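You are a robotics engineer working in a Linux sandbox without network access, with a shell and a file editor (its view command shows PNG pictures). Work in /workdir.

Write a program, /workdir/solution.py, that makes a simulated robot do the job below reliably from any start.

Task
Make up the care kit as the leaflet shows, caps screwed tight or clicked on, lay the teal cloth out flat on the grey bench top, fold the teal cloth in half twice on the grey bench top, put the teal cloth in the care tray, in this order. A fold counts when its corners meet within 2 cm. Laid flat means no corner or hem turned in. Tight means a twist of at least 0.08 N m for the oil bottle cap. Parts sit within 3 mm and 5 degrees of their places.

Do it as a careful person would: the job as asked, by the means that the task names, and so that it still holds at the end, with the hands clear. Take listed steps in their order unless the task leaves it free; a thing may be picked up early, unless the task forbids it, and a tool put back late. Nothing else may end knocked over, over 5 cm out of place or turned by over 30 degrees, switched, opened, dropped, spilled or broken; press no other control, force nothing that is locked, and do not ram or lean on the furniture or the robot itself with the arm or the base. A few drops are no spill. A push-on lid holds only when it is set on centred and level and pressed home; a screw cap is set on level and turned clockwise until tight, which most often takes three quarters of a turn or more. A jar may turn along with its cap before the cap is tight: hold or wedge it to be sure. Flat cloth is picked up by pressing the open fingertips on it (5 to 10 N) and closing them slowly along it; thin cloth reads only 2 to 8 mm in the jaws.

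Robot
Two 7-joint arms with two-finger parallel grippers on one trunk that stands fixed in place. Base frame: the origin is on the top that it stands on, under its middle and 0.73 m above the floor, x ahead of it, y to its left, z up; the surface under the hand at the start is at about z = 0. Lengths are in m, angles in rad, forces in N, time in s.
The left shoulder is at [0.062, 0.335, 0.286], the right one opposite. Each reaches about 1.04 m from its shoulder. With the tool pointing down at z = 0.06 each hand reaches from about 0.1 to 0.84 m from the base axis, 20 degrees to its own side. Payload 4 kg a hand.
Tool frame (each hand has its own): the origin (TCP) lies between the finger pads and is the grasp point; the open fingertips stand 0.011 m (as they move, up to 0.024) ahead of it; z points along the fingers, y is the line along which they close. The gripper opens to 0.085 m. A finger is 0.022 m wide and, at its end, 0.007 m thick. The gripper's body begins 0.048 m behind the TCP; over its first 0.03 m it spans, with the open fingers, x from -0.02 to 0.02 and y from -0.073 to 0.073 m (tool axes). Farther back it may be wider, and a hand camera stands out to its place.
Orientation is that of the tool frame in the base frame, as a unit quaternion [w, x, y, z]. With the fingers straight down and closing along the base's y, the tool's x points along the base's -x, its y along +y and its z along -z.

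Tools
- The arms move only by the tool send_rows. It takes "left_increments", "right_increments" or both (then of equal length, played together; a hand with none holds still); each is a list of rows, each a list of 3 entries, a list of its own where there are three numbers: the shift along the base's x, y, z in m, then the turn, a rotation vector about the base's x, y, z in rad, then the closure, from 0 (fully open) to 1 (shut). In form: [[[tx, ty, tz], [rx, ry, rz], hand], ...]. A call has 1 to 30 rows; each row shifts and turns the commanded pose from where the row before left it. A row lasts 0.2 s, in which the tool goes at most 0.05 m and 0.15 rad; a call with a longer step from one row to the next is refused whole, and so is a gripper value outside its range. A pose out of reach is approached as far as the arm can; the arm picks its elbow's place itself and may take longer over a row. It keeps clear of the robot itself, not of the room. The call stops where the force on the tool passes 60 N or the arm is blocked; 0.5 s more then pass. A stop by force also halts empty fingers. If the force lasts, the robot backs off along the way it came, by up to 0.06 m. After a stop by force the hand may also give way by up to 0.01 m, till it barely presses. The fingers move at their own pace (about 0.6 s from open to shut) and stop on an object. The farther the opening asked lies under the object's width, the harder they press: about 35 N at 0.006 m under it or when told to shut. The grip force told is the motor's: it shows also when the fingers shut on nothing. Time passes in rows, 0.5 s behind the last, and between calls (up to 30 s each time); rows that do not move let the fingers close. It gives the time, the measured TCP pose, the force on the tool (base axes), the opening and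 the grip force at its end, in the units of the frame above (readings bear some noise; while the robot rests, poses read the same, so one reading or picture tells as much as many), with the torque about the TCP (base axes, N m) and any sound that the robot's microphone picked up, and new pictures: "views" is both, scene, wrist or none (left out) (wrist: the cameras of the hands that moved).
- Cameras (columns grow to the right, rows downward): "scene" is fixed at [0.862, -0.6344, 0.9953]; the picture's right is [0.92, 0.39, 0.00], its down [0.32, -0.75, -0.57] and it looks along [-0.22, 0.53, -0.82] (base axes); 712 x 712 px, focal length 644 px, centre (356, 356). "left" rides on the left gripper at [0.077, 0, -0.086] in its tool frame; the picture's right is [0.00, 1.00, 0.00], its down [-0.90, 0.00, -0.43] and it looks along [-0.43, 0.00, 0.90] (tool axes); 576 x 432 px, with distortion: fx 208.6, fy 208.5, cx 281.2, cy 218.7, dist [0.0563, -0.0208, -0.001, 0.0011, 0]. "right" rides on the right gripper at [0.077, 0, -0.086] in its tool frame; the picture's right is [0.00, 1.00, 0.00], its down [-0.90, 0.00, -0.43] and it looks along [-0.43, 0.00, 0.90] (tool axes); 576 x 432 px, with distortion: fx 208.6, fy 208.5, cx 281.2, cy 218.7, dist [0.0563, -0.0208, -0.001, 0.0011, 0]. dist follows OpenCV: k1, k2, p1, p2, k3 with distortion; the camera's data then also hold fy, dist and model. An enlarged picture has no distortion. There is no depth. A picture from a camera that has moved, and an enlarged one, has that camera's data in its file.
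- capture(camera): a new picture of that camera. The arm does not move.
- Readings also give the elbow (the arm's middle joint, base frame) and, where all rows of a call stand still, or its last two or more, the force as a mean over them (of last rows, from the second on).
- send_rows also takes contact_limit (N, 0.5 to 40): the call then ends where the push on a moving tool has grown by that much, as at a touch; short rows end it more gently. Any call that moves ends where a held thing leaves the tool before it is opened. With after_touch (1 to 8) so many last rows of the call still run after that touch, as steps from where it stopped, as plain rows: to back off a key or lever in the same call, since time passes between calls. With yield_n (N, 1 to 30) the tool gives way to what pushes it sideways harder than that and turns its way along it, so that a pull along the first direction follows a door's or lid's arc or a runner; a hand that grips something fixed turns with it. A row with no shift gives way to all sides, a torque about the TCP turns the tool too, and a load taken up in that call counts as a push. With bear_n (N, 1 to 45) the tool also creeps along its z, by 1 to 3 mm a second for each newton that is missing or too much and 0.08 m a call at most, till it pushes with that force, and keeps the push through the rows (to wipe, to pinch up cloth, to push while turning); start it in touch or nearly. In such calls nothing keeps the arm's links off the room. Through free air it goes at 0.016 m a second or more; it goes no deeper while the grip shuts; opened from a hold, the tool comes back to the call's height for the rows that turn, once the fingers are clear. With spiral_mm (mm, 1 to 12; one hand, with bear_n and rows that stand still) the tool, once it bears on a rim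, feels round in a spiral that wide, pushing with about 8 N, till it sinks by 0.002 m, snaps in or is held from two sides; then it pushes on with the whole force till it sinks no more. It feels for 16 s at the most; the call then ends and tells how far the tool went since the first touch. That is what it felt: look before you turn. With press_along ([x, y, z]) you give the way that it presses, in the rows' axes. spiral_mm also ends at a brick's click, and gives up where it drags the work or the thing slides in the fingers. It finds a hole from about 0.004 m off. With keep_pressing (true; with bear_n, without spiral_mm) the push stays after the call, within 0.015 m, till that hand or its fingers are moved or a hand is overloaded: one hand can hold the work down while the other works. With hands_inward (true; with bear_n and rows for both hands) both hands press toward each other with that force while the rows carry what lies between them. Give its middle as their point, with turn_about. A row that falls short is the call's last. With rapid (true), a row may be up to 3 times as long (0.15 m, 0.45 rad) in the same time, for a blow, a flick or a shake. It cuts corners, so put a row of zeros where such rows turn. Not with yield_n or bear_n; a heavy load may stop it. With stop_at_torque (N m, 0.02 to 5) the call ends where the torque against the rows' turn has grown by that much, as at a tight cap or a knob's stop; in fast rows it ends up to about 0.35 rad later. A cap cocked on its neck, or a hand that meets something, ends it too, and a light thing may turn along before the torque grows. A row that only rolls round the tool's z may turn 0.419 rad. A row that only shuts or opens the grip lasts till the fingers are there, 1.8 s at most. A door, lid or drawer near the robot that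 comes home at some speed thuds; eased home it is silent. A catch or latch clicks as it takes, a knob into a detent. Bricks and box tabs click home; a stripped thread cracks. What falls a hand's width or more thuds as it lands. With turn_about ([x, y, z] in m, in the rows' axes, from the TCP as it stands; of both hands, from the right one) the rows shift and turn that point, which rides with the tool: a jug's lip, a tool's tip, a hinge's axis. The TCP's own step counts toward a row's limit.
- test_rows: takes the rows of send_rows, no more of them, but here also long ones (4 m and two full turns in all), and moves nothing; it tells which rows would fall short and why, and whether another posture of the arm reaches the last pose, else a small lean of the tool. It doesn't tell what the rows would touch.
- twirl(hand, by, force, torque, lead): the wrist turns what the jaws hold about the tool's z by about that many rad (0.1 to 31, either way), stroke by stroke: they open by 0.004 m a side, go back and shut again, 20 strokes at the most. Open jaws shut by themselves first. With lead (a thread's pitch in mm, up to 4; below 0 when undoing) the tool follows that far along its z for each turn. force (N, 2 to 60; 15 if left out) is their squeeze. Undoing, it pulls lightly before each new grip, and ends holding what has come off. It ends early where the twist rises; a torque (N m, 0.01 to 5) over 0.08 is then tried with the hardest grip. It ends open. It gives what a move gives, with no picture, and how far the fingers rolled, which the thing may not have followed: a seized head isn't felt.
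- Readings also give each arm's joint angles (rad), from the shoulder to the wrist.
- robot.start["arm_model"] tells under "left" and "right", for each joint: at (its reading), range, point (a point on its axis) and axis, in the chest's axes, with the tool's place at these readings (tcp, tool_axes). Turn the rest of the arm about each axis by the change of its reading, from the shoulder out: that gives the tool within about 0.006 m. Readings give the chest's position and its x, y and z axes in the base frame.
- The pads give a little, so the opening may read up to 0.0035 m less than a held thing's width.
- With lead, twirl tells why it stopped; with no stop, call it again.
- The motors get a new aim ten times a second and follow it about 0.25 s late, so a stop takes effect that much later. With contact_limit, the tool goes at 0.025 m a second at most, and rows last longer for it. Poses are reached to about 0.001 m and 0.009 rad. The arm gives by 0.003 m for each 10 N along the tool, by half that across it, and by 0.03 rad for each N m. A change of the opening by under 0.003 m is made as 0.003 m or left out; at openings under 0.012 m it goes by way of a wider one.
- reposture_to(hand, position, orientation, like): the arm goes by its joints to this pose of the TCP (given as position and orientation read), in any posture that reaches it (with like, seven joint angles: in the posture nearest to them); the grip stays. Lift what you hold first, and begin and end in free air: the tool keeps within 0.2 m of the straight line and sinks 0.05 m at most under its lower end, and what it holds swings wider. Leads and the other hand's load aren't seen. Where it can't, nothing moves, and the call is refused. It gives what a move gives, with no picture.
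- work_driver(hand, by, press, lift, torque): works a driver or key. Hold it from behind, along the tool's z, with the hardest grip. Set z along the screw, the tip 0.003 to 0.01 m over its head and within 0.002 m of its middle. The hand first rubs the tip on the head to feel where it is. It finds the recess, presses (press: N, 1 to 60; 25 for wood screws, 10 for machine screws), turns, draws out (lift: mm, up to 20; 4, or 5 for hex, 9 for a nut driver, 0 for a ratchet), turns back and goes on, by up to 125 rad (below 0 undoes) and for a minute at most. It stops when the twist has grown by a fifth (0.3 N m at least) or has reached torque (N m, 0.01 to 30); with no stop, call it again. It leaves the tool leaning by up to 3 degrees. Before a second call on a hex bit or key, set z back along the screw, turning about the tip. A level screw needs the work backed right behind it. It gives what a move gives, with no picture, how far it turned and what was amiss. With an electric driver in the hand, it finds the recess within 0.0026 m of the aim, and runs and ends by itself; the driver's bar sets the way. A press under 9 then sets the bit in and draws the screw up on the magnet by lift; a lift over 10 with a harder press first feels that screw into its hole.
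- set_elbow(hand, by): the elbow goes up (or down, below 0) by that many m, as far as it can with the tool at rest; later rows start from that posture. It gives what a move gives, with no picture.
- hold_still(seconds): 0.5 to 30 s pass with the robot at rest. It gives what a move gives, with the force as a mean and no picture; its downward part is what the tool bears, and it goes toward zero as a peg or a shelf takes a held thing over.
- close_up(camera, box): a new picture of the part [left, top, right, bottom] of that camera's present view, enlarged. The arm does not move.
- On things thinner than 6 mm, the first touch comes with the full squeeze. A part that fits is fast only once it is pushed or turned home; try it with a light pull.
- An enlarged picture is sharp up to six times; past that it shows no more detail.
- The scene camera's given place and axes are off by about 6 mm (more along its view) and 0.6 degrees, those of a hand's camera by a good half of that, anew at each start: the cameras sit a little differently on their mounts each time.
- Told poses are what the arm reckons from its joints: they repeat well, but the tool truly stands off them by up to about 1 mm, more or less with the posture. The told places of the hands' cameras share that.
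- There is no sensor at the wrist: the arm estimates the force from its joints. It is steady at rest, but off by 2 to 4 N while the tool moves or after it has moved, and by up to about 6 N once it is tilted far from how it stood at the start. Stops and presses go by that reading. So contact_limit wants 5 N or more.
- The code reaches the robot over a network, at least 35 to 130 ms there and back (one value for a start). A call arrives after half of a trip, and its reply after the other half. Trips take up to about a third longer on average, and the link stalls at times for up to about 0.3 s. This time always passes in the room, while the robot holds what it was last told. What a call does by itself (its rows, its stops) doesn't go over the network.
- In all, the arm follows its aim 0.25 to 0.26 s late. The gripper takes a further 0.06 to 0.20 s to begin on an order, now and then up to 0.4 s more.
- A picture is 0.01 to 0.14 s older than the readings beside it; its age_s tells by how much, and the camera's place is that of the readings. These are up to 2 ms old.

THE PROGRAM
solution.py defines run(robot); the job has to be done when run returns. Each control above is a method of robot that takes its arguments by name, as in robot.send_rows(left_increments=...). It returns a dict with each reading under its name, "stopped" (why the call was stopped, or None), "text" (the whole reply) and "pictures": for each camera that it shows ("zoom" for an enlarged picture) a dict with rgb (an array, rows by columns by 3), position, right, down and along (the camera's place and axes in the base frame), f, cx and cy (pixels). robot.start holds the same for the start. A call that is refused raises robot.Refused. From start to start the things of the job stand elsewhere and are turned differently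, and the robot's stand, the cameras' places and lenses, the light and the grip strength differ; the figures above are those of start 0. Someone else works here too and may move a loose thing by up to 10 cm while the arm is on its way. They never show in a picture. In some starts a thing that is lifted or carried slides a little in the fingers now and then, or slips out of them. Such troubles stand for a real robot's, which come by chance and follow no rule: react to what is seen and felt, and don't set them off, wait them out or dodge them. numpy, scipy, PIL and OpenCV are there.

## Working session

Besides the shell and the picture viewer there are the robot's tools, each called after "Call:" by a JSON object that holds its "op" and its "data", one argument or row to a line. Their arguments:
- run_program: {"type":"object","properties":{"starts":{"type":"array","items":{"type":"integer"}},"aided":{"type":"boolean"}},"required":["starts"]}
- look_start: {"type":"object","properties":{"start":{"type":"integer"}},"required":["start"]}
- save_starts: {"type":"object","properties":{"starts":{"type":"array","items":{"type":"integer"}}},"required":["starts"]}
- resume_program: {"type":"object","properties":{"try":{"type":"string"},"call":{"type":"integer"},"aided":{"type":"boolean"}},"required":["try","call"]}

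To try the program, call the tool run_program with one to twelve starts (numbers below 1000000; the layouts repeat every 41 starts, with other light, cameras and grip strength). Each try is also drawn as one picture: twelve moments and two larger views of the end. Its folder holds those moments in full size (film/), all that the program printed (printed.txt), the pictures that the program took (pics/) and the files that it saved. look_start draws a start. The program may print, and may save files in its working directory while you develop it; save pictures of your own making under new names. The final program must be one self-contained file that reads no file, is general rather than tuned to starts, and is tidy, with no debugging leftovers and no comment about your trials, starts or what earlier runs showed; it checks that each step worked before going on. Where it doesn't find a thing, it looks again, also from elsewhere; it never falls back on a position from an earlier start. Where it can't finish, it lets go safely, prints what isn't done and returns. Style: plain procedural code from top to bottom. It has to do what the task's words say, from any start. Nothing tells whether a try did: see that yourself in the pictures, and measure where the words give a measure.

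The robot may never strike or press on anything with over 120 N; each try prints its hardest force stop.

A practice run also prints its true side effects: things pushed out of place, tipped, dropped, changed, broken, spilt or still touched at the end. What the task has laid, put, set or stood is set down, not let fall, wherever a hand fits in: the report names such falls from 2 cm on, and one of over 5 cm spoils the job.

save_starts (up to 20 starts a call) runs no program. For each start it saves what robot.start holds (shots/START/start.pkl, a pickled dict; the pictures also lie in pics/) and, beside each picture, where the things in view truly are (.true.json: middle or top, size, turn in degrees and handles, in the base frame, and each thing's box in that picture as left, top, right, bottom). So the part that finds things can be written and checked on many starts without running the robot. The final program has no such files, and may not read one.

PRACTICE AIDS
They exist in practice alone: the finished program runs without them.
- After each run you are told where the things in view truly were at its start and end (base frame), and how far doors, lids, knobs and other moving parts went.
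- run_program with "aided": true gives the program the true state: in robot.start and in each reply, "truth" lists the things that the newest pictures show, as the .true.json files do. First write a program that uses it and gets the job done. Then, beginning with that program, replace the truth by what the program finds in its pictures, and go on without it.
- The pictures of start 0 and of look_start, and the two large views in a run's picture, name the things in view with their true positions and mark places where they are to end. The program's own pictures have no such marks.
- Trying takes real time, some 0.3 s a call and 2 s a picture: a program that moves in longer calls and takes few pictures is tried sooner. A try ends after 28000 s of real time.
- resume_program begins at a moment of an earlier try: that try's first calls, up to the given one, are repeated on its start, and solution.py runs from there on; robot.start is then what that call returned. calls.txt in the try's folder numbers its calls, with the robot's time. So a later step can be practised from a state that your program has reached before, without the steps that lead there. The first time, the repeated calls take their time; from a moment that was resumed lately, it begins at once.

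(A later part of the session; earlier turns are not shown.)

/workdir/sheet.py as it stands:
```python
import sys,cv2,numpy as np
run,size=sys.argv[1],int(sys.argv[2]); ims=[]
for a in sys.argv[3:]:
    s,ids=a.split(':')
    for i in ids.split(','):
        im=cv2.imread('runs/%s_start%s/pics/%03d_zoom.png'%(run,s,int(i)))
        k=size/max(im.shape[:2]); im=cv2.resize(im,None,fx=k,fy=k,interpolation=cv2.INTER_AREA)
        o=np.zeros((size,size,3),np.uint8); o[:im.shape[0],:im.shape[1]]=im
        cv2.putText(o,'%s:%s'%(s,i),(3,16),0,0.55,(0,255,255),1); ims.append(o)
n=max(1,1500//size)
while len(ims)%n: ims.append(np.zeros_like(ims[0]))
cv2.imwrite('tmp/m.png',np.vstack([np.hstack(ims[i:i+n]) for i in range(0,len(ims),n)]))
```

View /workdir/tmp/m32.png

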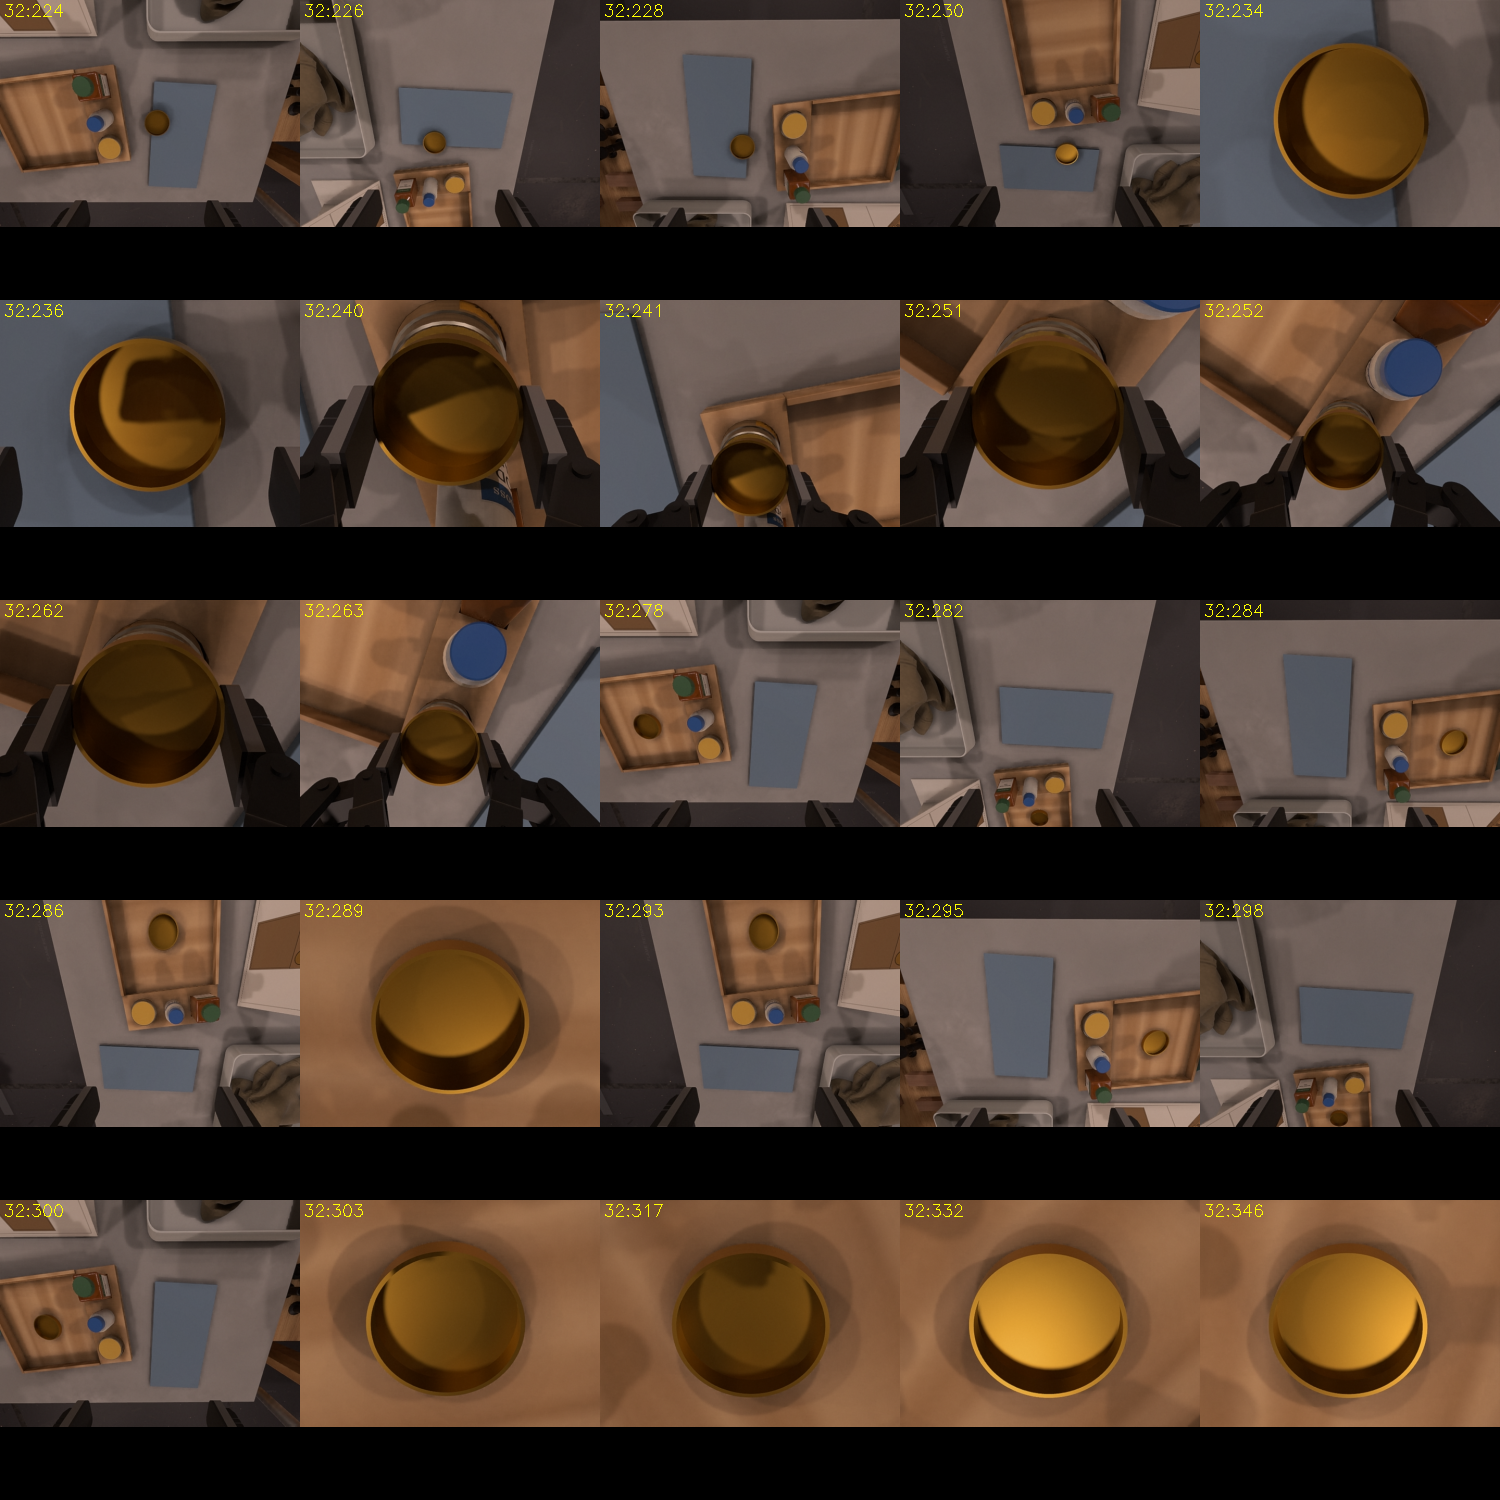

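View /workdir/tmp/m35.png

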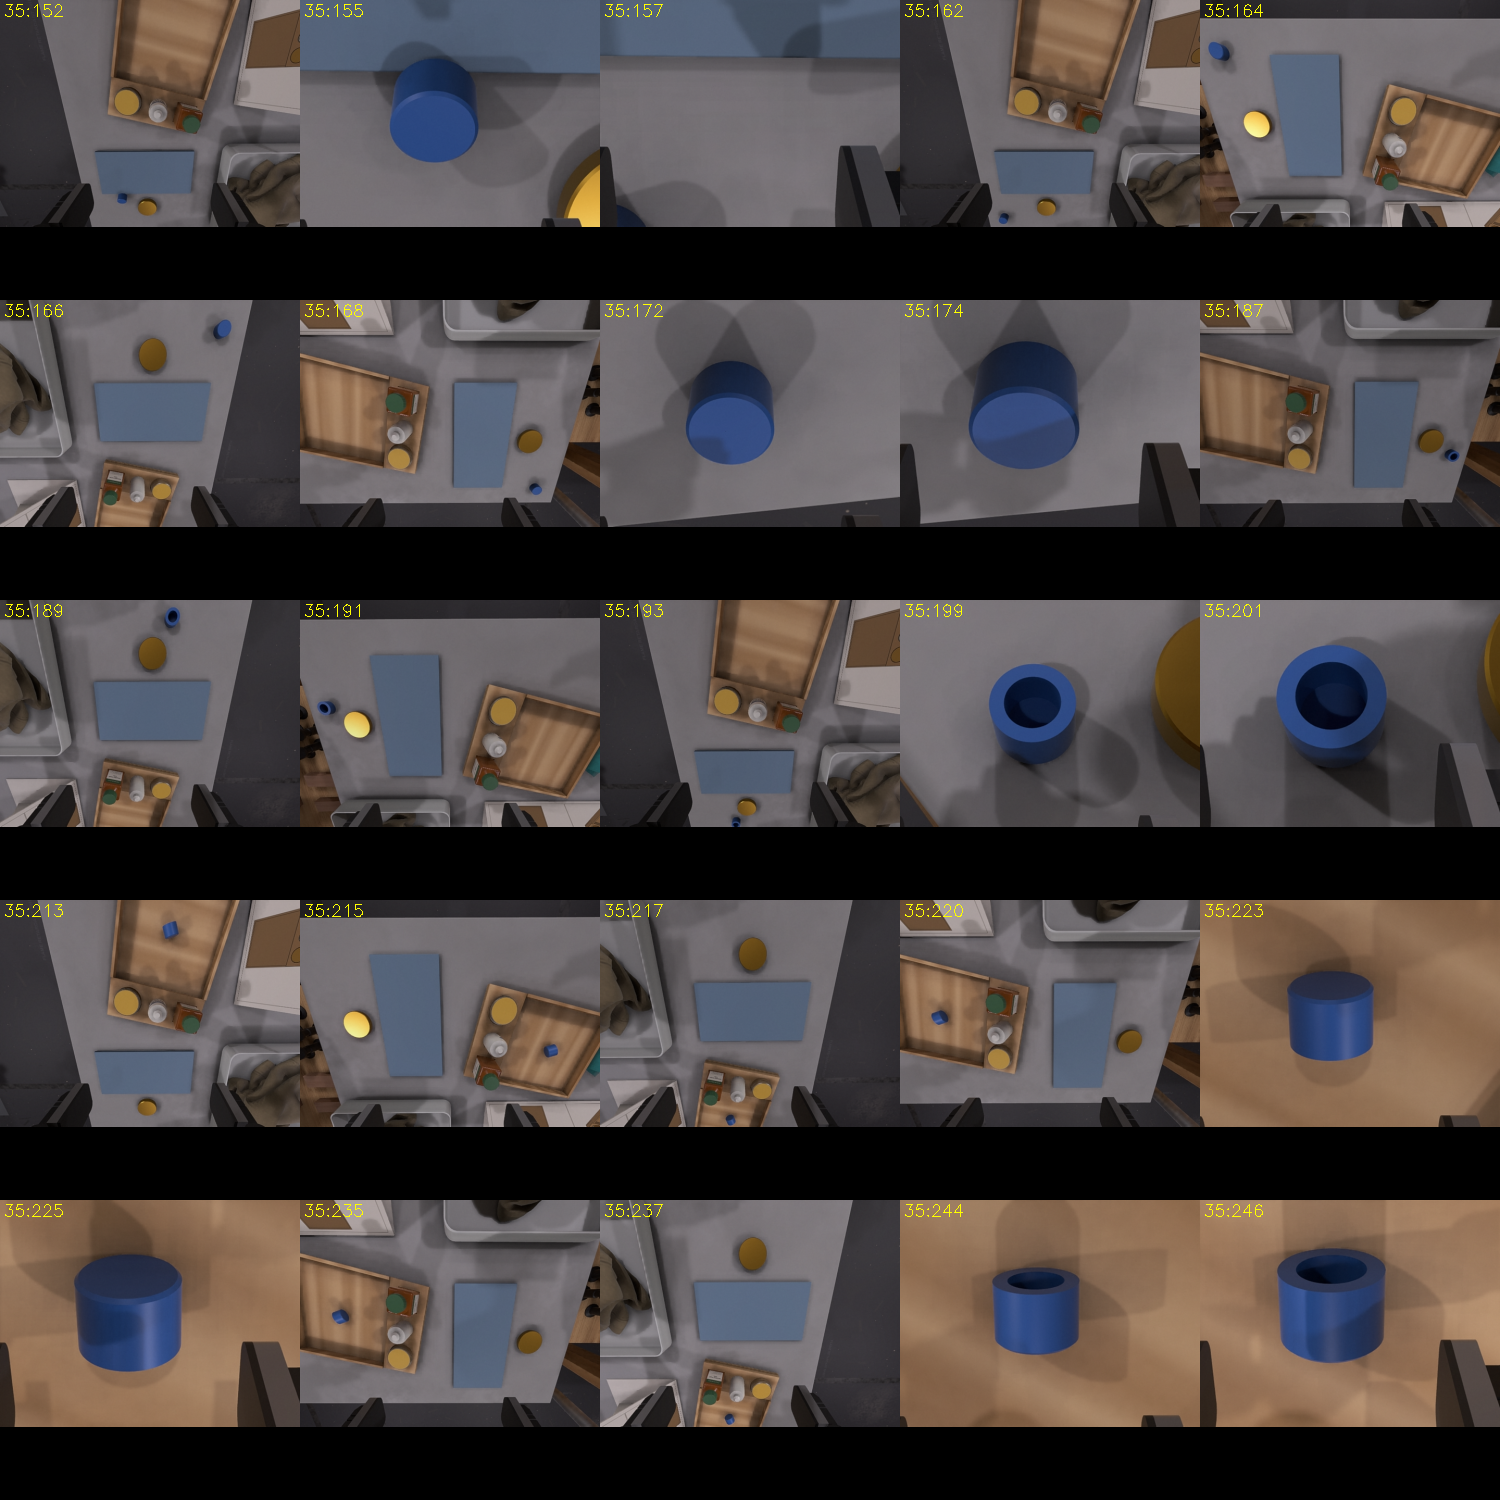

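```bash
cd /workdir; cat src/b_things.py; cat src/b_sight.py
```

```text
# ---------------------------------------------------------------- the things and where they are

OIL, SOAP, TIN, OIL_CAP, SOAP_CAP, LID = NAMES = (
    "oil bottle", "soap bottle", "tin", "oil bottle cap", "soap bottle cap", "tin lid")
PIECES = {
    OIL: [rings((0, 0.1), (1.2, 2.8), (4, 4), (81, 4), (83.7, 2.8), (84.9, 0.1), square=16.9),
          rings((84.9, 17.7), (93.2, 10.7)), rings((93.2, 10.7), (105.2, 10.7))],
    SOAP: [rings((0, 17), (1, 18), (72.4, 18), (79.3, 16.1)), rings((79.3, 8), (88.4, 8), (92.4, 4.1))],
    TIN: [rings((0, 26.4), (0.7, 27.1), (26.3, 27.1), (27, 26.4)), rings((40.2, 24))],
    OIL_CAP: [rings((0, 14.35), (16.1, 14.35), (16.7, 13.8))],
    SOAP_CAP: [rings((0, 13), (18.1, 13), (18.8, 12.3))],
    LID: [rings((0, 27.2), (12.8, 27.2), (13.4, 26.7))]}
HEIGHT = {name: pieces[-1][:, 2].max() for name, pieces in PIECES.items()}
RADIUS = {name: pieces[0][:, 0].max() for name, pieces in PIECES.items()}
POCKET = {OIL: vec(-0.06416, 0.09705, 0.006), SOAP: vec(-0.00506, 0.09705, 0.006), TIN: vec(0.05798, 0.09705, 0.006)}
CLOSES = {OIL_CAP: OIL, SOAP_CAP: SOAP, LID: TIN}
LABEL = {OIL: (0.04, 0.55, -1, 0.25), SOAP: (0.063, 1.3, -1, -0.22), TIN: (0.018, 1.17, 1, 0.6)}
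SUNK = {OIL_CAP: 0.013, SOAP_CAP: 0.013, LID: 0.0105}
RIM = 0.0244
GOODS = vec(0.55, 0.42, 0)


def tray_lines():
    """Points on the tray's upper edges: place, direction, the way that the face under it looks, that face's height."""
    lines = []
    straight = [((-97, -135), (97, -135), 30, 30), ((91, -129.4), (-91, -129.4), 30, 24),
                ((97, 135), (-97, 135), 24.4, 24), ((-91, 59.2), (91, 59.2), 24.4, 18),
                ((98.9, -133), (98.9, 56), 30, 30), ((93.3, 56), (93.3, -127), 30, 24),
                ((-98.9, 56), (-98.9, -133), 30, 30), ((-93.3, -127), (-93.3, 56), 30, 24),
                ((98.9, 63), (98.9, 133), 24.4, 24), ((-98.9, 133), (-98.9, 63), 24.4, 24)]
    for name, radius, count in ((OIL, 30.68, 4), (SOAP, 18.7, 40), (TIN, 27.7, 60)):
        corners = [1000 * POCKET[name] + radius * heading(-(k + 0.5) * 2 * np.pi / count) for k in range(count + 1)]
        straight += [(a, b, 24.4, 18) for a, b in zip(corners, corners[1:])]
    for a, b, z, depth in straight:
        a, b = at(a, z) / 1000, at(b, z) / 1000
        n = round(norm(b - a) / 0.003)
        lines += [np.r_[a + (b - a) * (k + 0.5) / n, unit(b - a), np.cross(unit(b - a), EZ), depth / 1000] for k in range(n)]
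    return np.array(lines)


def block(xs, ys, zs):
    return np.array([(x, y, z) for x in xs for y in ys for z in zs]) / 1000


TRAY_LINES = tray_lines()
TRAY_PIECES = [block((-99, 99), (-135, 59), (0, 30)), block((-99, 99), (59, 135), (0, 24.4))]


def unhidden(points, v, things):
    """Which points lie clear of these things' outlines in the picture."""
    keep, uv = np.ones(len(points), bool), project(v, points)
    for name, (c, R) in things.items():
        if (c - v["p"]) @ v["R"][:, 2] > 0.02:
            keep &= ~covered(uv, hull_in(v, c + np.vstack(PIECES[name]) @ R.T), 3)
    return keep


def tray_edges(c, R, v):
    P = c + TRAY_LINES[:, :3] @ R.T
    uv = project(v, P)
    way = project(v, P + 0.001 * TRAY_LINES[:, 3:6] @ R.T) - uv
    normals = way[:, ::-1] * (1, -1) / (np.linalg.norm(way, axis=1)[:, None] + 1e-9)
    face_shows = ((v["p"] - P) * (TRAY_LINES[:, 6:9] @ R.T)).sum(1) > 0
    face_width = abs(((project(v, P - TRAY_LINES[:, 9:] * EZ) - uv) * normals).sum(1))
    keep = (~face_shows | (face_width > 5)) & unhidden(P, v, S["things"])
    return TRAY_LINES[keep, :3], normals[keep]


def edges_of(name, above=-1.0):
    """A part's outline, less what lies under the height above or behind a nearer part.

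    Of the tin it is that of the wax, and of the lid, once it is up by the wax, that of its top.
    """
    def edges(c, R, v):
        pieces = [rings((13.2, 26.9))] if name == LID and c[2] > 0.028 else PIECES[name][name == TIN:]
        P, normals = silhouette(pieces, c, R, v)
        world = c + P @ R.T
        far = norm(middle_of(name, c, R) - v["p"])
        nearer = {n: pose for n, pose in S["things"].items() if n != name and norm(middle_of(n, *pose) - v["p"]) < far}
        keep = (world[:, 2] > above) & unhidden(world, v, nearer)
        return P[keep], normals[keep]
    return edges


def middle_of(name, c, R):
    return c + R[:, 2] * HEIGHT[name] / 2


def set_white(views):
    """Takes the commonest colour on the bench as this camera's grey."""
    plans = [plan_view(v, vec(0.55, v["p"][1], 0), 0.17, pitch=0.004, image=smooth(v) + 2) for v in views]
    colours = np.vstack([flat[seen] for flat, seen in plans])
    warmth = np.log(colours[:, 0] / colours[:, 2])
    counts, bounds = np.histogram(warmth, 200, (-1, 1))
    common = bounds[np.argmax(ndimage.gaussian_filter1d(counts * 1.0, 1.5))] + 0.005
    S[views[0]["camera"]]["white"] = np.median(colours[abs(warmth - common) < 0.04], 0)


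def tinted(v, name):
    """Where the picture shows the colour of a thing."""
    if "tints" not in v:
        r, light, b = np.moveaxis(np.log((smooth(v) + 2) / S[v["camera"]]["white"]), -1, 0)
        red, blue = r - light, b - light
        around = cv2.medianBlur(np.ascontiguousarray(v["rgb"][..., 1]), int(0.1 * min(v["f"], 1200)) * 2 + 1)
        amber = red > np.minimum(0.11 - 0.55 * np.minimum(blue, 0), 0.44)
        yellow = (blue < -0.1 - 1.7 * red) & (blue < -0.35) & (red > 0.03) & (red < 0.32)
        gold = yellow & (blue < -0.9 + 0.5 * np.maximum(light - 0.4, 0))
        v["tints"] = {
            OIL: amber, TIN: yellow & ~gold & (light > 0), LID: yellow,
            SOAP: (abs(red) < 0.06) & (abs(blue + 0.02) < 0.07) & (smooth(v)[..., 1] > 1.17 * around) & (light > 0.12),
            OIL_CAP: (red < -0.17) & (blue < -0.13) & (blue < 0.35 * red), SOAP_CAP: (blue > 0.3) & (red < -0.15),
            "tray": (red > 0.1) & (blue < -0.15) & ~amber & ~yellow,
            "board": (red < -0.09) & (red > -0.27) & (blue > 0.08) & (blue < 0.26),
            "cloth": (red < -0.24) & (abs(blue) < 0.26) & (blue > 0.35 * red) & (blue < -0.4 * red) & (light > -2.3)}
    return v["tints"][name].astype(np.float32)


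def rectangle(views, name, z):
    """The middle of the largest patch of a colour at the height z, and the heading of its long sides."""
    plans = [plan_view(v, vec(0.55, 0.35, 0), 0.42, z, 0.002, tinted(v, name)) for v in views]
    share = sum(flat for flat, _ in plans) / np.maximum(sum(seen * 1.0 for _, seen in plans), 1)
    mask = cv2.morphologyEx((share > 0.55).astype(np.uint8), cv2.MORPH_OPEN, np.ones((3, 3), np.uint8))
    mask[:115], mask[310:] = 0, 0
    mask = cv2.morphologyEx(mask, cv2.MORPH_CLOSE, np.ones((9, 9), np.uint8))
    contours, _ = cv2.findContours(mask, cv2.RETR_EXTERNAL, cv2.CHAIN_APPROX_NONE)
    if not contours:
        return None
    middle, (a, b), angle = cv2.minAreaRect(np.ascontiguousarray(max(contours, key=cv2.contourArea)[..., ::-1]))
    return vec(0.131, -0.069, 0) + 0.002 * at(middle, 0), np.radians(angle + 90 * (b > a))


def fit_tray(c, R, views, mount=None):
    return fit(tray_edges, c, R, views, (0.004, 0.003, 0.002, 0.002, 0.001, 0.0005), (0.02, 0.02, 0.001, 1e-4, 1e-4, 0.1), mount=mount)


def keep_tray(c, R, seen, mount, camera="left"):
    """Takes a fit of the tray as its place if enough of its edges were seen."""
    trace("TRAY", c, bearing(R[:, 0]), seen, mount)
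    if seen > 0.5:
        S["tray"] = c, rot(EZ * bearing(R[:, 0]))
        S["things"].update({name: seat_of(name) for name in S["placed"]})
        if mount is not None:
            S[camera]["mount"] = mount
    return seen > 0.5


def find_tray(views, mount=None):
    """Fits the tray's outline to its colour, then its edges; with mount, the camera's place on the hand too."""
    rough = rectangle(views, "tray", 0.025)
    if rough is None:
        return False
    tries = [fit_tray(*S["tray"], views, mount)] if "tray" in S else []
    for k in range(4):
        c, R, _, moved = fit(lambda c, R, v: silhouette(TRAY_PIECES, c, R, v), rough[0], rot(EZ * (rough[1] + k * np.pi / 2)),
                             views, (0.02, 0.012, 0.006, 0.004), (0.02, 0.02, 0.001, 1e-4, 1e-4, 0.1),
                             lambda v: 30 * tinted(v, "tray"), mount)
        tries.append(fit_tray(at(c, 0), R, views, moved))
    for shift in (EX, -EX, EY, -EY):
        c, R, seen, moved = max(tries, key=lambda t: t[2])
        if seen < 0.75:
            tries.append(fit_tray(at(c, 0) + 0.012 * shift, R, views, moved))
    return keep_tray(*max(tries, key=lambda t: t[2]))


def seat_of(name):
    """The pose of a part in its place."""
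    c, R = S["tray"]
    base = CLOSES.get(name, name)
    return c + R @ POCKET[base] + EZ * (HEIGHT[base] - SUNK[name] if name in CLOSES else 0), R


def likely_places(views, name, count):
    """The places where the views agree best on a patch of the part's colour."""
    middle = min(0.38, np.mean([v["p"][1] for v in views]))
    points = np.stack(np.meshgrid(np.arange(0.345, 0.765, 0.005), np.arange(-0.38, 0.38, 0.005) + middle,
                                  np.arange(0.01, 0.125, 0.008), indexing="ij"), -1).reshape(-1, 3)
    votes, voters = np.zeros(len(points)), np.zeros(len(points))
    for v in views:
        mask = tinted(v, name)
        for other, (c, R) in S["things"].items():
            if other != name:
                cv2.fillConvexPoly(mask, hull_in(v, c + np.vstack(PIECES[other]) @ R.T)[1].round().astype(np.int32), 0)
        size = 0.5 * RADIUS[name] * v["f"] / (v["p"][2] - 0.03)
        uv = project(v, points)
        inside = in_picture(v, uv) & ((points - v["p"]) @ v["R"][:, 2] > 0.05)
        column, row = uv[inside].round().astype(int).T
        votes[inside] += np.sqrt(np.maximum(cv2.GaussianBlur(mask, (0, 0), size), 0))[row, column]
        voters += inside
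    votes, places = votes / np.maximum(voters, len(views) - 0.5), []
    while len(places) < count and votes.max() > 0.3:
        places.append(points[votes.argmax()])
        votes[np.linalg.norm((points - places[-1]) * (1, 1, 0.4), axis=1) < 0.035] = 0
    return places


def yellowness(v):
    return 60 * (smooth(v) / S[v["camera"]]["white"]) @ vec(1, 0, -1).astype(np.float32)


def colour_fit(name, c, R, views):
    """How much more of the part's colour lies just inside its outline than just outside."""
    gains = []
    for v in views:
        P, normals = edges_of(name)(c, R, v)
        uv = project(v, c + P @ R.T)
        keep = in_picture(v, uv)
        if keep.sum() > 5:
            across = np.array([-0.002, 0.002])[:, None] * v["f"] / norm(c - v["p"])
            gains.append(sample(tinted(v, name), uv[keep, None] + across * normals[keep, None]) @ (1, -1))
    return float(np.concatenate(gains).mean()) if gains else 0.0


def fit_part(name, c, R, views, reaches, loose=(0.01, 0.01, 0.01, 0.3, 0.3, 0.4), above=-1.0):
    """Gives the fitted pose and its merit: over 1 for a clear fit, under 0.6 for a false one."""
    loose = [*loose[:5], loose[5] if name == OIL else 1e-4]
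    c, R, seen, _ = fit(edges_of(name, above), c, R, views, reaches, loose, yellowness if name == TIN else smooth)
    return c, R, seen + 0.5 * colour_fit(name, c, R, views)


def in_compartment(p):
    q = (p - S["tray"][0]) @ S["tray"][1]
    return abs(q[0]) < 0.093 and -0.129 < q[1] < 0.059


def settled(name, c, R, views):
    """A part that stands all but upright on the bench, the board or the tray's floor stands just so."""
    in_tray = (abs((c - S["tray"][0]) @ S["tray"][1]) < (0.099, 0.135, 1)).all()
    floor = S["tray"][0][2] + (0.006 if in_tray else 0.008 * (c[2] > 0.004))
    if R[2, 2] < np.cos(0.125 if name == TIN else 0.085) or abs(c[2] - floor) > 0.002 + 0.001 * in_tray:
        return c, R
    c = at(middle_of(name, c, R), floor)
    return fit_part(name, c, frame(EZ, R[:, 1]), views, (0.002, 0.001, 0.001), (0.01, 0.01, 1e-4, 1e-3, 1e-3, 0.4))[:2]


def colours_on(name, points, normals, v):
    """The logarithms of the colours at points of a part's surface, and how squarely each is seen."""
    facing = ((v["p"] - points) * normals).sum(1) / np.linalg.norm(v["p"] - points, axis=1)
    uv = project(v, points)
    far = norm(points[0] - v["p"])
    others = {n: pose for n, pose in S["things"].items() if n != name and norm(middle_of(n, *pose) - v["p"]) < far}
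    colours = np.log((sample(smooth(v), uv[None])[0] + 2) / S[v["camera"]]["white"])
    return colours, np.maximum(facing - 0.05, 0) * in_picture(v, uv) * unhidden(points, v, others)


def right_way_round(name, c, R, views):
    """Turns a part's own frame so that a label faces along its -y and a cap's dark, open end along its -z."""
    turns = np.arange(120) * np.pi / 60
    around = np.array([heading(a) for a in turns])
    if name in CLOSES:
        evidence = 0.0
        for v in views:
            for end in (1, -1):
                face = middle_of(name, c, R) + end * R[:, 2] * HEIGHT[name] / 2
                ring, weight = colours_on(name, face + 0.85 * RADIUS[name] * around @ R.T, end * R[:, 2], v)
                core, _ = colours_on(name, face + 0.3 * RADIUS[name] * around @ R.T, end * R[:, 2], v)
                evidence += end * weight.mean() * (np.median(ring.max(1)) - np.median(core.max(1)) - 0.2)
        trace("MOUTH", name, evidence)
        return (c + R[:, 2] * HEIGHT[name], R * (1, -1, -1)) if evidence > 0.02 else (c, R)
    height, half, sign, warmth = LABEL[name]
    normals = around.round() * (abs(around) > 0.71) if name == OIL else around
    surface = RADIUS[name] * around / (abs(around).max(1)[:, None] if name == OIL else 1) + height * EZ
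    votes = np.zeros(len(turns))
    for v in views:
        rounds = [colours_on(name, c + (surface + z * EZ) @ R.T, normals @ R.T, v) for z in np.arange(-3, 4) * 0.002]
        votes += rounds[3][1] * np.clip(np.max([sign * (colours @ (1, 0, -1) - warmth) for colours, _ in rounds], 0) / 0.12, -1, 1)
    choices = turns[::30] if name == OIL else turns
    apart = abs(wrap(turns - choices[:, None]))
    label = choices[np.argmax(((apart < half) | (name == OIL) & (apart > np.pi - half)) @ votes)]
    return c, R @ rot(EZ * (label + np.pi / 2))


def search_for(name, views):
    """Tries the part standing, leaning and lying at the places of its colour; gives the best fit."""
    tilts = (0.8, np.pi / 2) if name in (OIL, SOAP) else (np.pi / 2,)
    stances = [rot(EZ * yaw) for yaw in (0, 0.5, 1)]
    stances += [rot(EZ * a) @ rot(EY * tilt) for tilt in tilts for a in np.arange(12) * np.pi / 6]
    shows = HEIGHT[name] * {OIL: 0.5, SOAP: 0.6, TIN: 1.0}.get(name, 0.7)
    best = (None, None, 0.0)
    for place in likely_places(views, name, 3):
        tries = []
        for R in stances:
            c = place - shows * R[:, 2]
            c = c - EZ * ((c + PIECES[name][0] @ R.T)[:, 2].min() - 0.004) * (place[2] < shows + 0.04)
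            if name != SOAP:
                c, R, _, _ = fit(edges_of(name), c, R, views, (0.016, 0.01, 0.006),
                                 [0.015] * 3 + [0.05, 0.05, 0.4 if name == OIL else 1e-4], lambda v: 30 * tinted(v, name))
            tries.append(fit_part(name, c, R, views, (0.012, 0.008, 0.005, 0.003) if name == SOAP else (0.003,)))
        for c, R, _ in sorted(tries, key=lambda t: -t[2])[:4]:
            for shift in (0, -0.012, 0.012, -0.024, 0.024) if name in (OIL, SOAP) else (0,):
                found = fit_part(name, c + shift * R[:, 2], R, views, (0.006, 0.004, 0.003, 0.002, 0.001))
                best = max(best, found, key=lambda t: t[2])
        if best[2] > 0.95:
            break
    return best


def find_part(name, views):
    """Looks for a part where it was last, and else all over the pictures."""
    best = (None, None, 0.0)
    if name in S["things"]:
        c, R = S["things"].pop(name)
        best = fit_part(name, c, R, views, (0.004, 0.003, 0.002, 0.001), above=(RIM + 0.002) * (name in S["placed"]))
    if best[2] < 0.95:
        best = max(best, search_for(name, views), key=lambda t: t[2])
    if best[2] > 0.6:
        c, R = best[:2]
        if name not in S["placed"]:
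            c, R = right_way_round(name, *fit_part(name, c, R, views, (0.002, 0.001, 0.001))[:2], views)
        S["things"][name] = settled(name, c, R, views) if name == TIN or name not in S["placed"] else (c, R)
    trace("found", name, best[2])


# ---------------------------------------------------------------- fitting shapes to pictures

def rings(*levels, square=0.0):
    """The corners of a convex piece, from (height, radius) pairs in mm; square pushes each quarter outward."""
    a = (np.arange(48) + 0.5) * np.pi / 24
    x, y = np.cos(a), np.sin(a)
    return np.vstack([np.column_stack([r * x + square * np.sign(x), r * y + square * np.sign(y), z + 0 * a])
                      for z, r in levels]) / 1000


def along_loop(points, way, step):
    """Points at even steps round a closed loop, measured along its image "way"; gives their segments too."""
    gone = np.r_[0, np.cumsum(np.linalg.norm(np.roll(way, -1, 0) - way, axis=1))]
    place = np.interp(np.arange(step / 2, gone[-1], step), gone, np.arange(len(gone)))
    k = place.astype(int) % len(points)
    return points[k] + (place % 1)[:, None] * (np.roll(points, -1, 0) - points)[k], k


def hull_in(v, points):
    """The outline of a convex piece in a picture: its corners' numbers, their pixels and the outward normals."""
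    uv = project(v, points)
    order = cv2.convexHull(uv.astype(np.float32), returnPoints=False)[:, 0]
    sides = np.roll(uv[order], -1, 0) - uv[order]
    return order, uv[order], sides[:, ::-1] * (1, -1) / (np.linalg.norm(sides, axis=1)[:, None] + 1e-9)


def covered(pixels, hull, margin):
    _, uv, normals = hull
    return (pixels @ normals.T - (uv * normals).sum(1)).max(1) < margin


def silhouette(pieces, c, R, v):
    """Points of a thing's outline in its own frame, with the outward normals in the picture."""
    hulls = [hull_in(v, c + piece @ R.T) for piece in pieces]
    step = max(2.0, 0.0015 * v["f"] / norm(c - v["p"]))
    points, normals = [], []
    for piece, hull in zip(pieces, hulls):
        P, k = along_loop(piece[hull[0]], hull[1], step)
        keep = np.ones(len(P), bool)
        for other in hulls:
            if other is not hull and np.ptp(piece[:, 2]) > 0:
                keep &= ~covered(project(v, c + P @ R.T), other, 0.2)
        points.append(P[keep])
        normals.append(hull[2][k][keep])
    return np.vstack(points), np.vstack(normals)


def sample(image, uv):
    return cv2.remap(image, uv.astype(np.float32), None, cv2.INTER_LINEAR, borderMode=cv2.BORDER_REPLICATE)


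def in_picture(v, uv, margin=3):
    return ((uv > margin) & (uv < vec(*v["rgb"].shape[1::-1]) - margin - 1)).all(-1)


def smooth(v):
    if "smooth" not in v:
        v["smooth"] = cv2.GaussianBlur(v["rgb"].astype(np.float32), (0, 0), 0.7)
    return v["smooth"]


def nearest_edges(image, uv, normals, reach):
    """Looks across each pixel for a strong edge nearby; gives the way to it and how clear it is, from 0 to 1."""
    step = max(0.5, reach / 16)
    offsets = np.arange(-int(reach / step) - 3, int(reach / step) + 4) * step
    line = sample(image, uv[:, None] + offsets[:, None] * normals[:, None])
    if line.ndim == 2:
        change = np.maximum(line[:, :-4] - line[:, 4:], 0)
    else:
        jump = line[:, :-4] - line[:, 4:]
        change = np.linalg.norm(jump - 0.5 * jump.mean(2, keepdims=True), axis=2)
    before, here, after = change[:, :-2], change[:, 1:-1], change[:, 2:]
    merit = np.sqrt(here) * ((here >= before) & (here >= after)) * (1 - 0.6 * (offsets[3:-3] / reach) ** 2)
    k = (np.arange(len(uv)), merit.argmax(1))
    shift = 0.5 * (before - after)[k] / np.minimum((before - 2 * here + after)[k], -1e-6)
    return offsets[3:-3][k[1]] + step * np.clip(shift, -1, 1), np.clip((here[k] - 3) / 12, 0, 1) * (merit[k] > 0)


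def fit(edges, c, R, views, reaches, loose, image=smooth, mount=None):
    """Moves a thing from the pose c, R till its edges lie on those of the pictures.

    reaches: how far to look in each round. loose: how far the pose may stray, along and about its own axes.
    With mount, the camera's place on the hand is fitted too. Gives the pose, the share of the edges seen, the mount.
    """
    spans = np.r_[loose, [] if mount is None else [0.004] * 3 + [0.007] * 3]
    x = np.r_[np.zeros(6), [] if mount is None else mount] / spans

    def state(x):
        x = x * spans
        return c + R @ x[:3], R @ rot(x[3:6]), views if mount is None else [mounted(v, x[6:]) for v in views]

    def gaps(x):
        c1, R1, posed = state(x)
        return np.concatenate([((project(posed[k], c1 + P @ R1.T) - goal) * normals).sum(1)
                               for k, P, normals, goal, _, _ in matches])

    for reach in reaches:
        c1, R1, posed = state(x)
        matches = []
        for k, v in enumerate(posed):
            P, normals = edges(c1, R1, v)
            uv = project(v, c1 + P @ R1.T)
            keep = in_picture(v, uv) & ((c1 + P @ R1.T - v["p"]) @ v["R"][:, 2] > 0.03)
            if keep.sum() > 5:
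                pixels = max(2.0, reach * v["f"] / ((c1 - v["p"]) @ v["R"][:, 2]))
                way, clear = nearest_edges(image(views[k]), uv[keep], normals[keep], pixels)
                matches.append((k, P[keep], normals[keep], uv[keep] + way[:, None] * normals[keep], clear, pixels / 4 + 0 * way))
        if not matches:
            return c, R, 0.0, mount
        clear, scale = (np.concatenate([m[i] for m in matches]) for i in (4, 5))
        r = gaps(x)
        J = np.column_stack([(gaps(x + 1e-3 * e) - r) / 1e-3 for e in np.eye(len(x))])
        change = 0 * x
        for _ in range(5):
            w = 0.2 * clear / scale ** 2 / (1 + ((r + J @ change) / scale) ** 2)
            change = -np.linalg.solve(J.T * w @ J + np.eye(len(x)), J.T @ (w * r) + x)
        x = x + change
    seen = float(np.mean(clear * (abs(gaps(x)) < 1.5 * scale)))
    return state(x)[:2] + (seen, None if mount is None else (x * spans)[6:])
```

```bash
cd /workdir; python3 sheet.py 042 300 32:003,027,060,091,153,157,159,163,164,178,180,183,185,188,190,195,196,199,201,203,205,210,212,214,216; cp tmp/m.png tmp/m32.png; cut -c1-100 runs/042_start32/calls.txt | sed -n 150,215p | awk '{printf "%s %s %s; ", $1,$2,$4}'; sed -n 1,120p src/a_core.py
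```

```text
150 260.5 send_rows; 151 260.5 close_up; 152 263.3 send_rows; 153 263.4 close_up; 154 266.1 send_rows; 155 266.2 close_up; 156 269.0 send_rows; 157 269.0 close_up; 158 271.1 test_rows; 159 275.3 send_rows; 160 275.4 close_up; 161 276.3 send_rows; 162 276.4 close_up; 163 277.4 send_rows; 164 278.9 send_rows; 165 283.2 send_rows; 166 283.3 close_up; 167 283.4 close_up; 168 284.7 send_rows; 169 285.9 send_rows; 170 285.9 close_up; 171 288.7 send_rows; 172 288.9 close_up; 173 291.1 send_rows; 174 291.2 close_up; 175 294.4 send_rows; 176 294.4 close_up; 177 295.9 send_rows; 178 297.1 send_rows; 179 298.1 send_rows; 180 298.2 close_up; 181 301.1 send_rows; 182 301.2 close_up; 183 303.9 send_rows; 184 304.0 close_up; 185 306.8 send_rows; 186 306.8 close_up; 187 309.2 test_rows; 188 312.8 send_rows; 189 312.9 close_up; 190 313.9 send_rows; 191 315.1 send_rows; 192 316.2 send_rows; 193 316.3 close_up; 194 319.2 send_rows; 195 319.2 close_up; 196 322.0 send_rows; 197 322.1 close_up; 198 324.8 send_rows; 199 324.9 close_up; 200 327.1 test_rows; 201 331.4 send_rows; 202 331.5 close_up; 203 332.5 send_rows; 204 332.6 close_up; 205 333.6 send_rows; 206 335.2 send_rows; 207 338.6 send_rows; 208 338.7 close_up; 209 338.8 close_up; 210 339.9 send_rows; 211 340.7 send_rows; 212 341.9 send_rows; 213 359.1 send_rows; 214 359.8 send_rows; 215 360.6 send_rows; """Makes up the care kit with the left hand, then opens the cloth, folds it twice and lays it in the tray with both.

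Every place comes from the hands' cameras. Lengths are in m, angles in rad, times in s. S holds what is known so far.
"""
import itertools
from contextlib import suppress

import numpy as np
import cv2
from scipy import ndimage
from scipy.spatial.transform import Rotation

HANDS = ("left", "right")
EX, EY, EZ = np.eye(3)
OPEN = 0.085
SIDE_OF = {"left": 1, "right": -1}
TIME_ALLOWED = 2500
S = {}


class Failed(Exception):
    """A step could not be done."""


# ---------------------------------------------------------------- geometry

def vec(*a):
    return np.array(a, float)


def norm(v):
    return float(np.linalg.norm(v))


def unit(v):
    return np.asarray(v, float) / max(norm(v), 1e-12)


def rot(v):
    return cv2.Rodrigues(np.array(v, float))[0]


def rotvec(R):
    return Rotation.from_matrix(R).as_rotvec()


def wrap(a):
    return (a + np.pi) % (2 * np.pi) - np.pi


def heading(a):
    return vec(np.cos(a), np.sin(a), 0)


def bearing(v):
    return float(np.arctan2(v[1], v[0]))


def at(p, z):
    return vec(p[0], p[1], z)


def frame(z, y):
    """Axes (as columns) with the given z and with y as near to the given one as can be."""
    z = unit(z)
    x = unit(np.cross(y, z))
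    return np.column_stack([x, np.cross(z, x), z])


def down(yaw, lean=0.0):
    """Tool pointing down, its camera looking along the heading yaw; lean swings the fingers that way."""
    return frame(-EZ * np.cos(lean) + heading(yaw) * np.sin(lean), heading(yaw + np.pi / 2))


def yaw_of(R):
    return bearing(R[:, 1]) - np.pi / 2


# ---------------------------------------------------------------- motion

def note(reply):
    """Keeps the readings of a reply, and what was heard."""
    S["clock"] = reply.get("clock") or S["clock"]
    S["heard"] += " ".join(line for line in reply.get("text", "").split("\n") if line.startswith("heard"))
    for h in HANDS:
        if h + "_position" in reply:
            w, x, y, z = reply[h + "_orientation"]
            S[h].update(p=vec(*reply[h + "_position"]), R=Rotation.from_quat([x, y, z, w]).as_matrix(),
                        gap=reply[h + "_finger_gap"], force=vec(*reply[h + "_contact_force"]),
                        q=vec(*reply[h + "_joint angles"]), squeeze=reply[h + "_grip_force"], elbow=vec(*reply[h + "_elbow"]))
    return reply


def resync(h):
    """Takes the measured pose as the commanded one."""
    S[h].update(aim=S[h]["p"].copy(), aim_R=S[h]["R"].copy())


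def begin(robot):
    S.update(robot=robot, first=robot.start, left={}, right={}, scene={}, things={}, placed=[], tried=[], held=None, heard="", clock=0)
    note(robot.start)
    for h in HANDS:
        S[h]["grip"] = closure(S[h]["gap"])
        resync(h)


def closure(gap):
    return float(np.clip(1 - gap / OPEN, 0, 1))


def reach_of_tips(gap):
    """How far the fingertips stand ahead of the TCP."""
    return 0.024 - 0.013 * (gap / OPEN) ** 2.6


def shoulder(h):
    return vec(0.06, 0.33 * SIDE_OF[h], 0.286)


def turn_between(h, p0, R0, roll, p1, R1):
```

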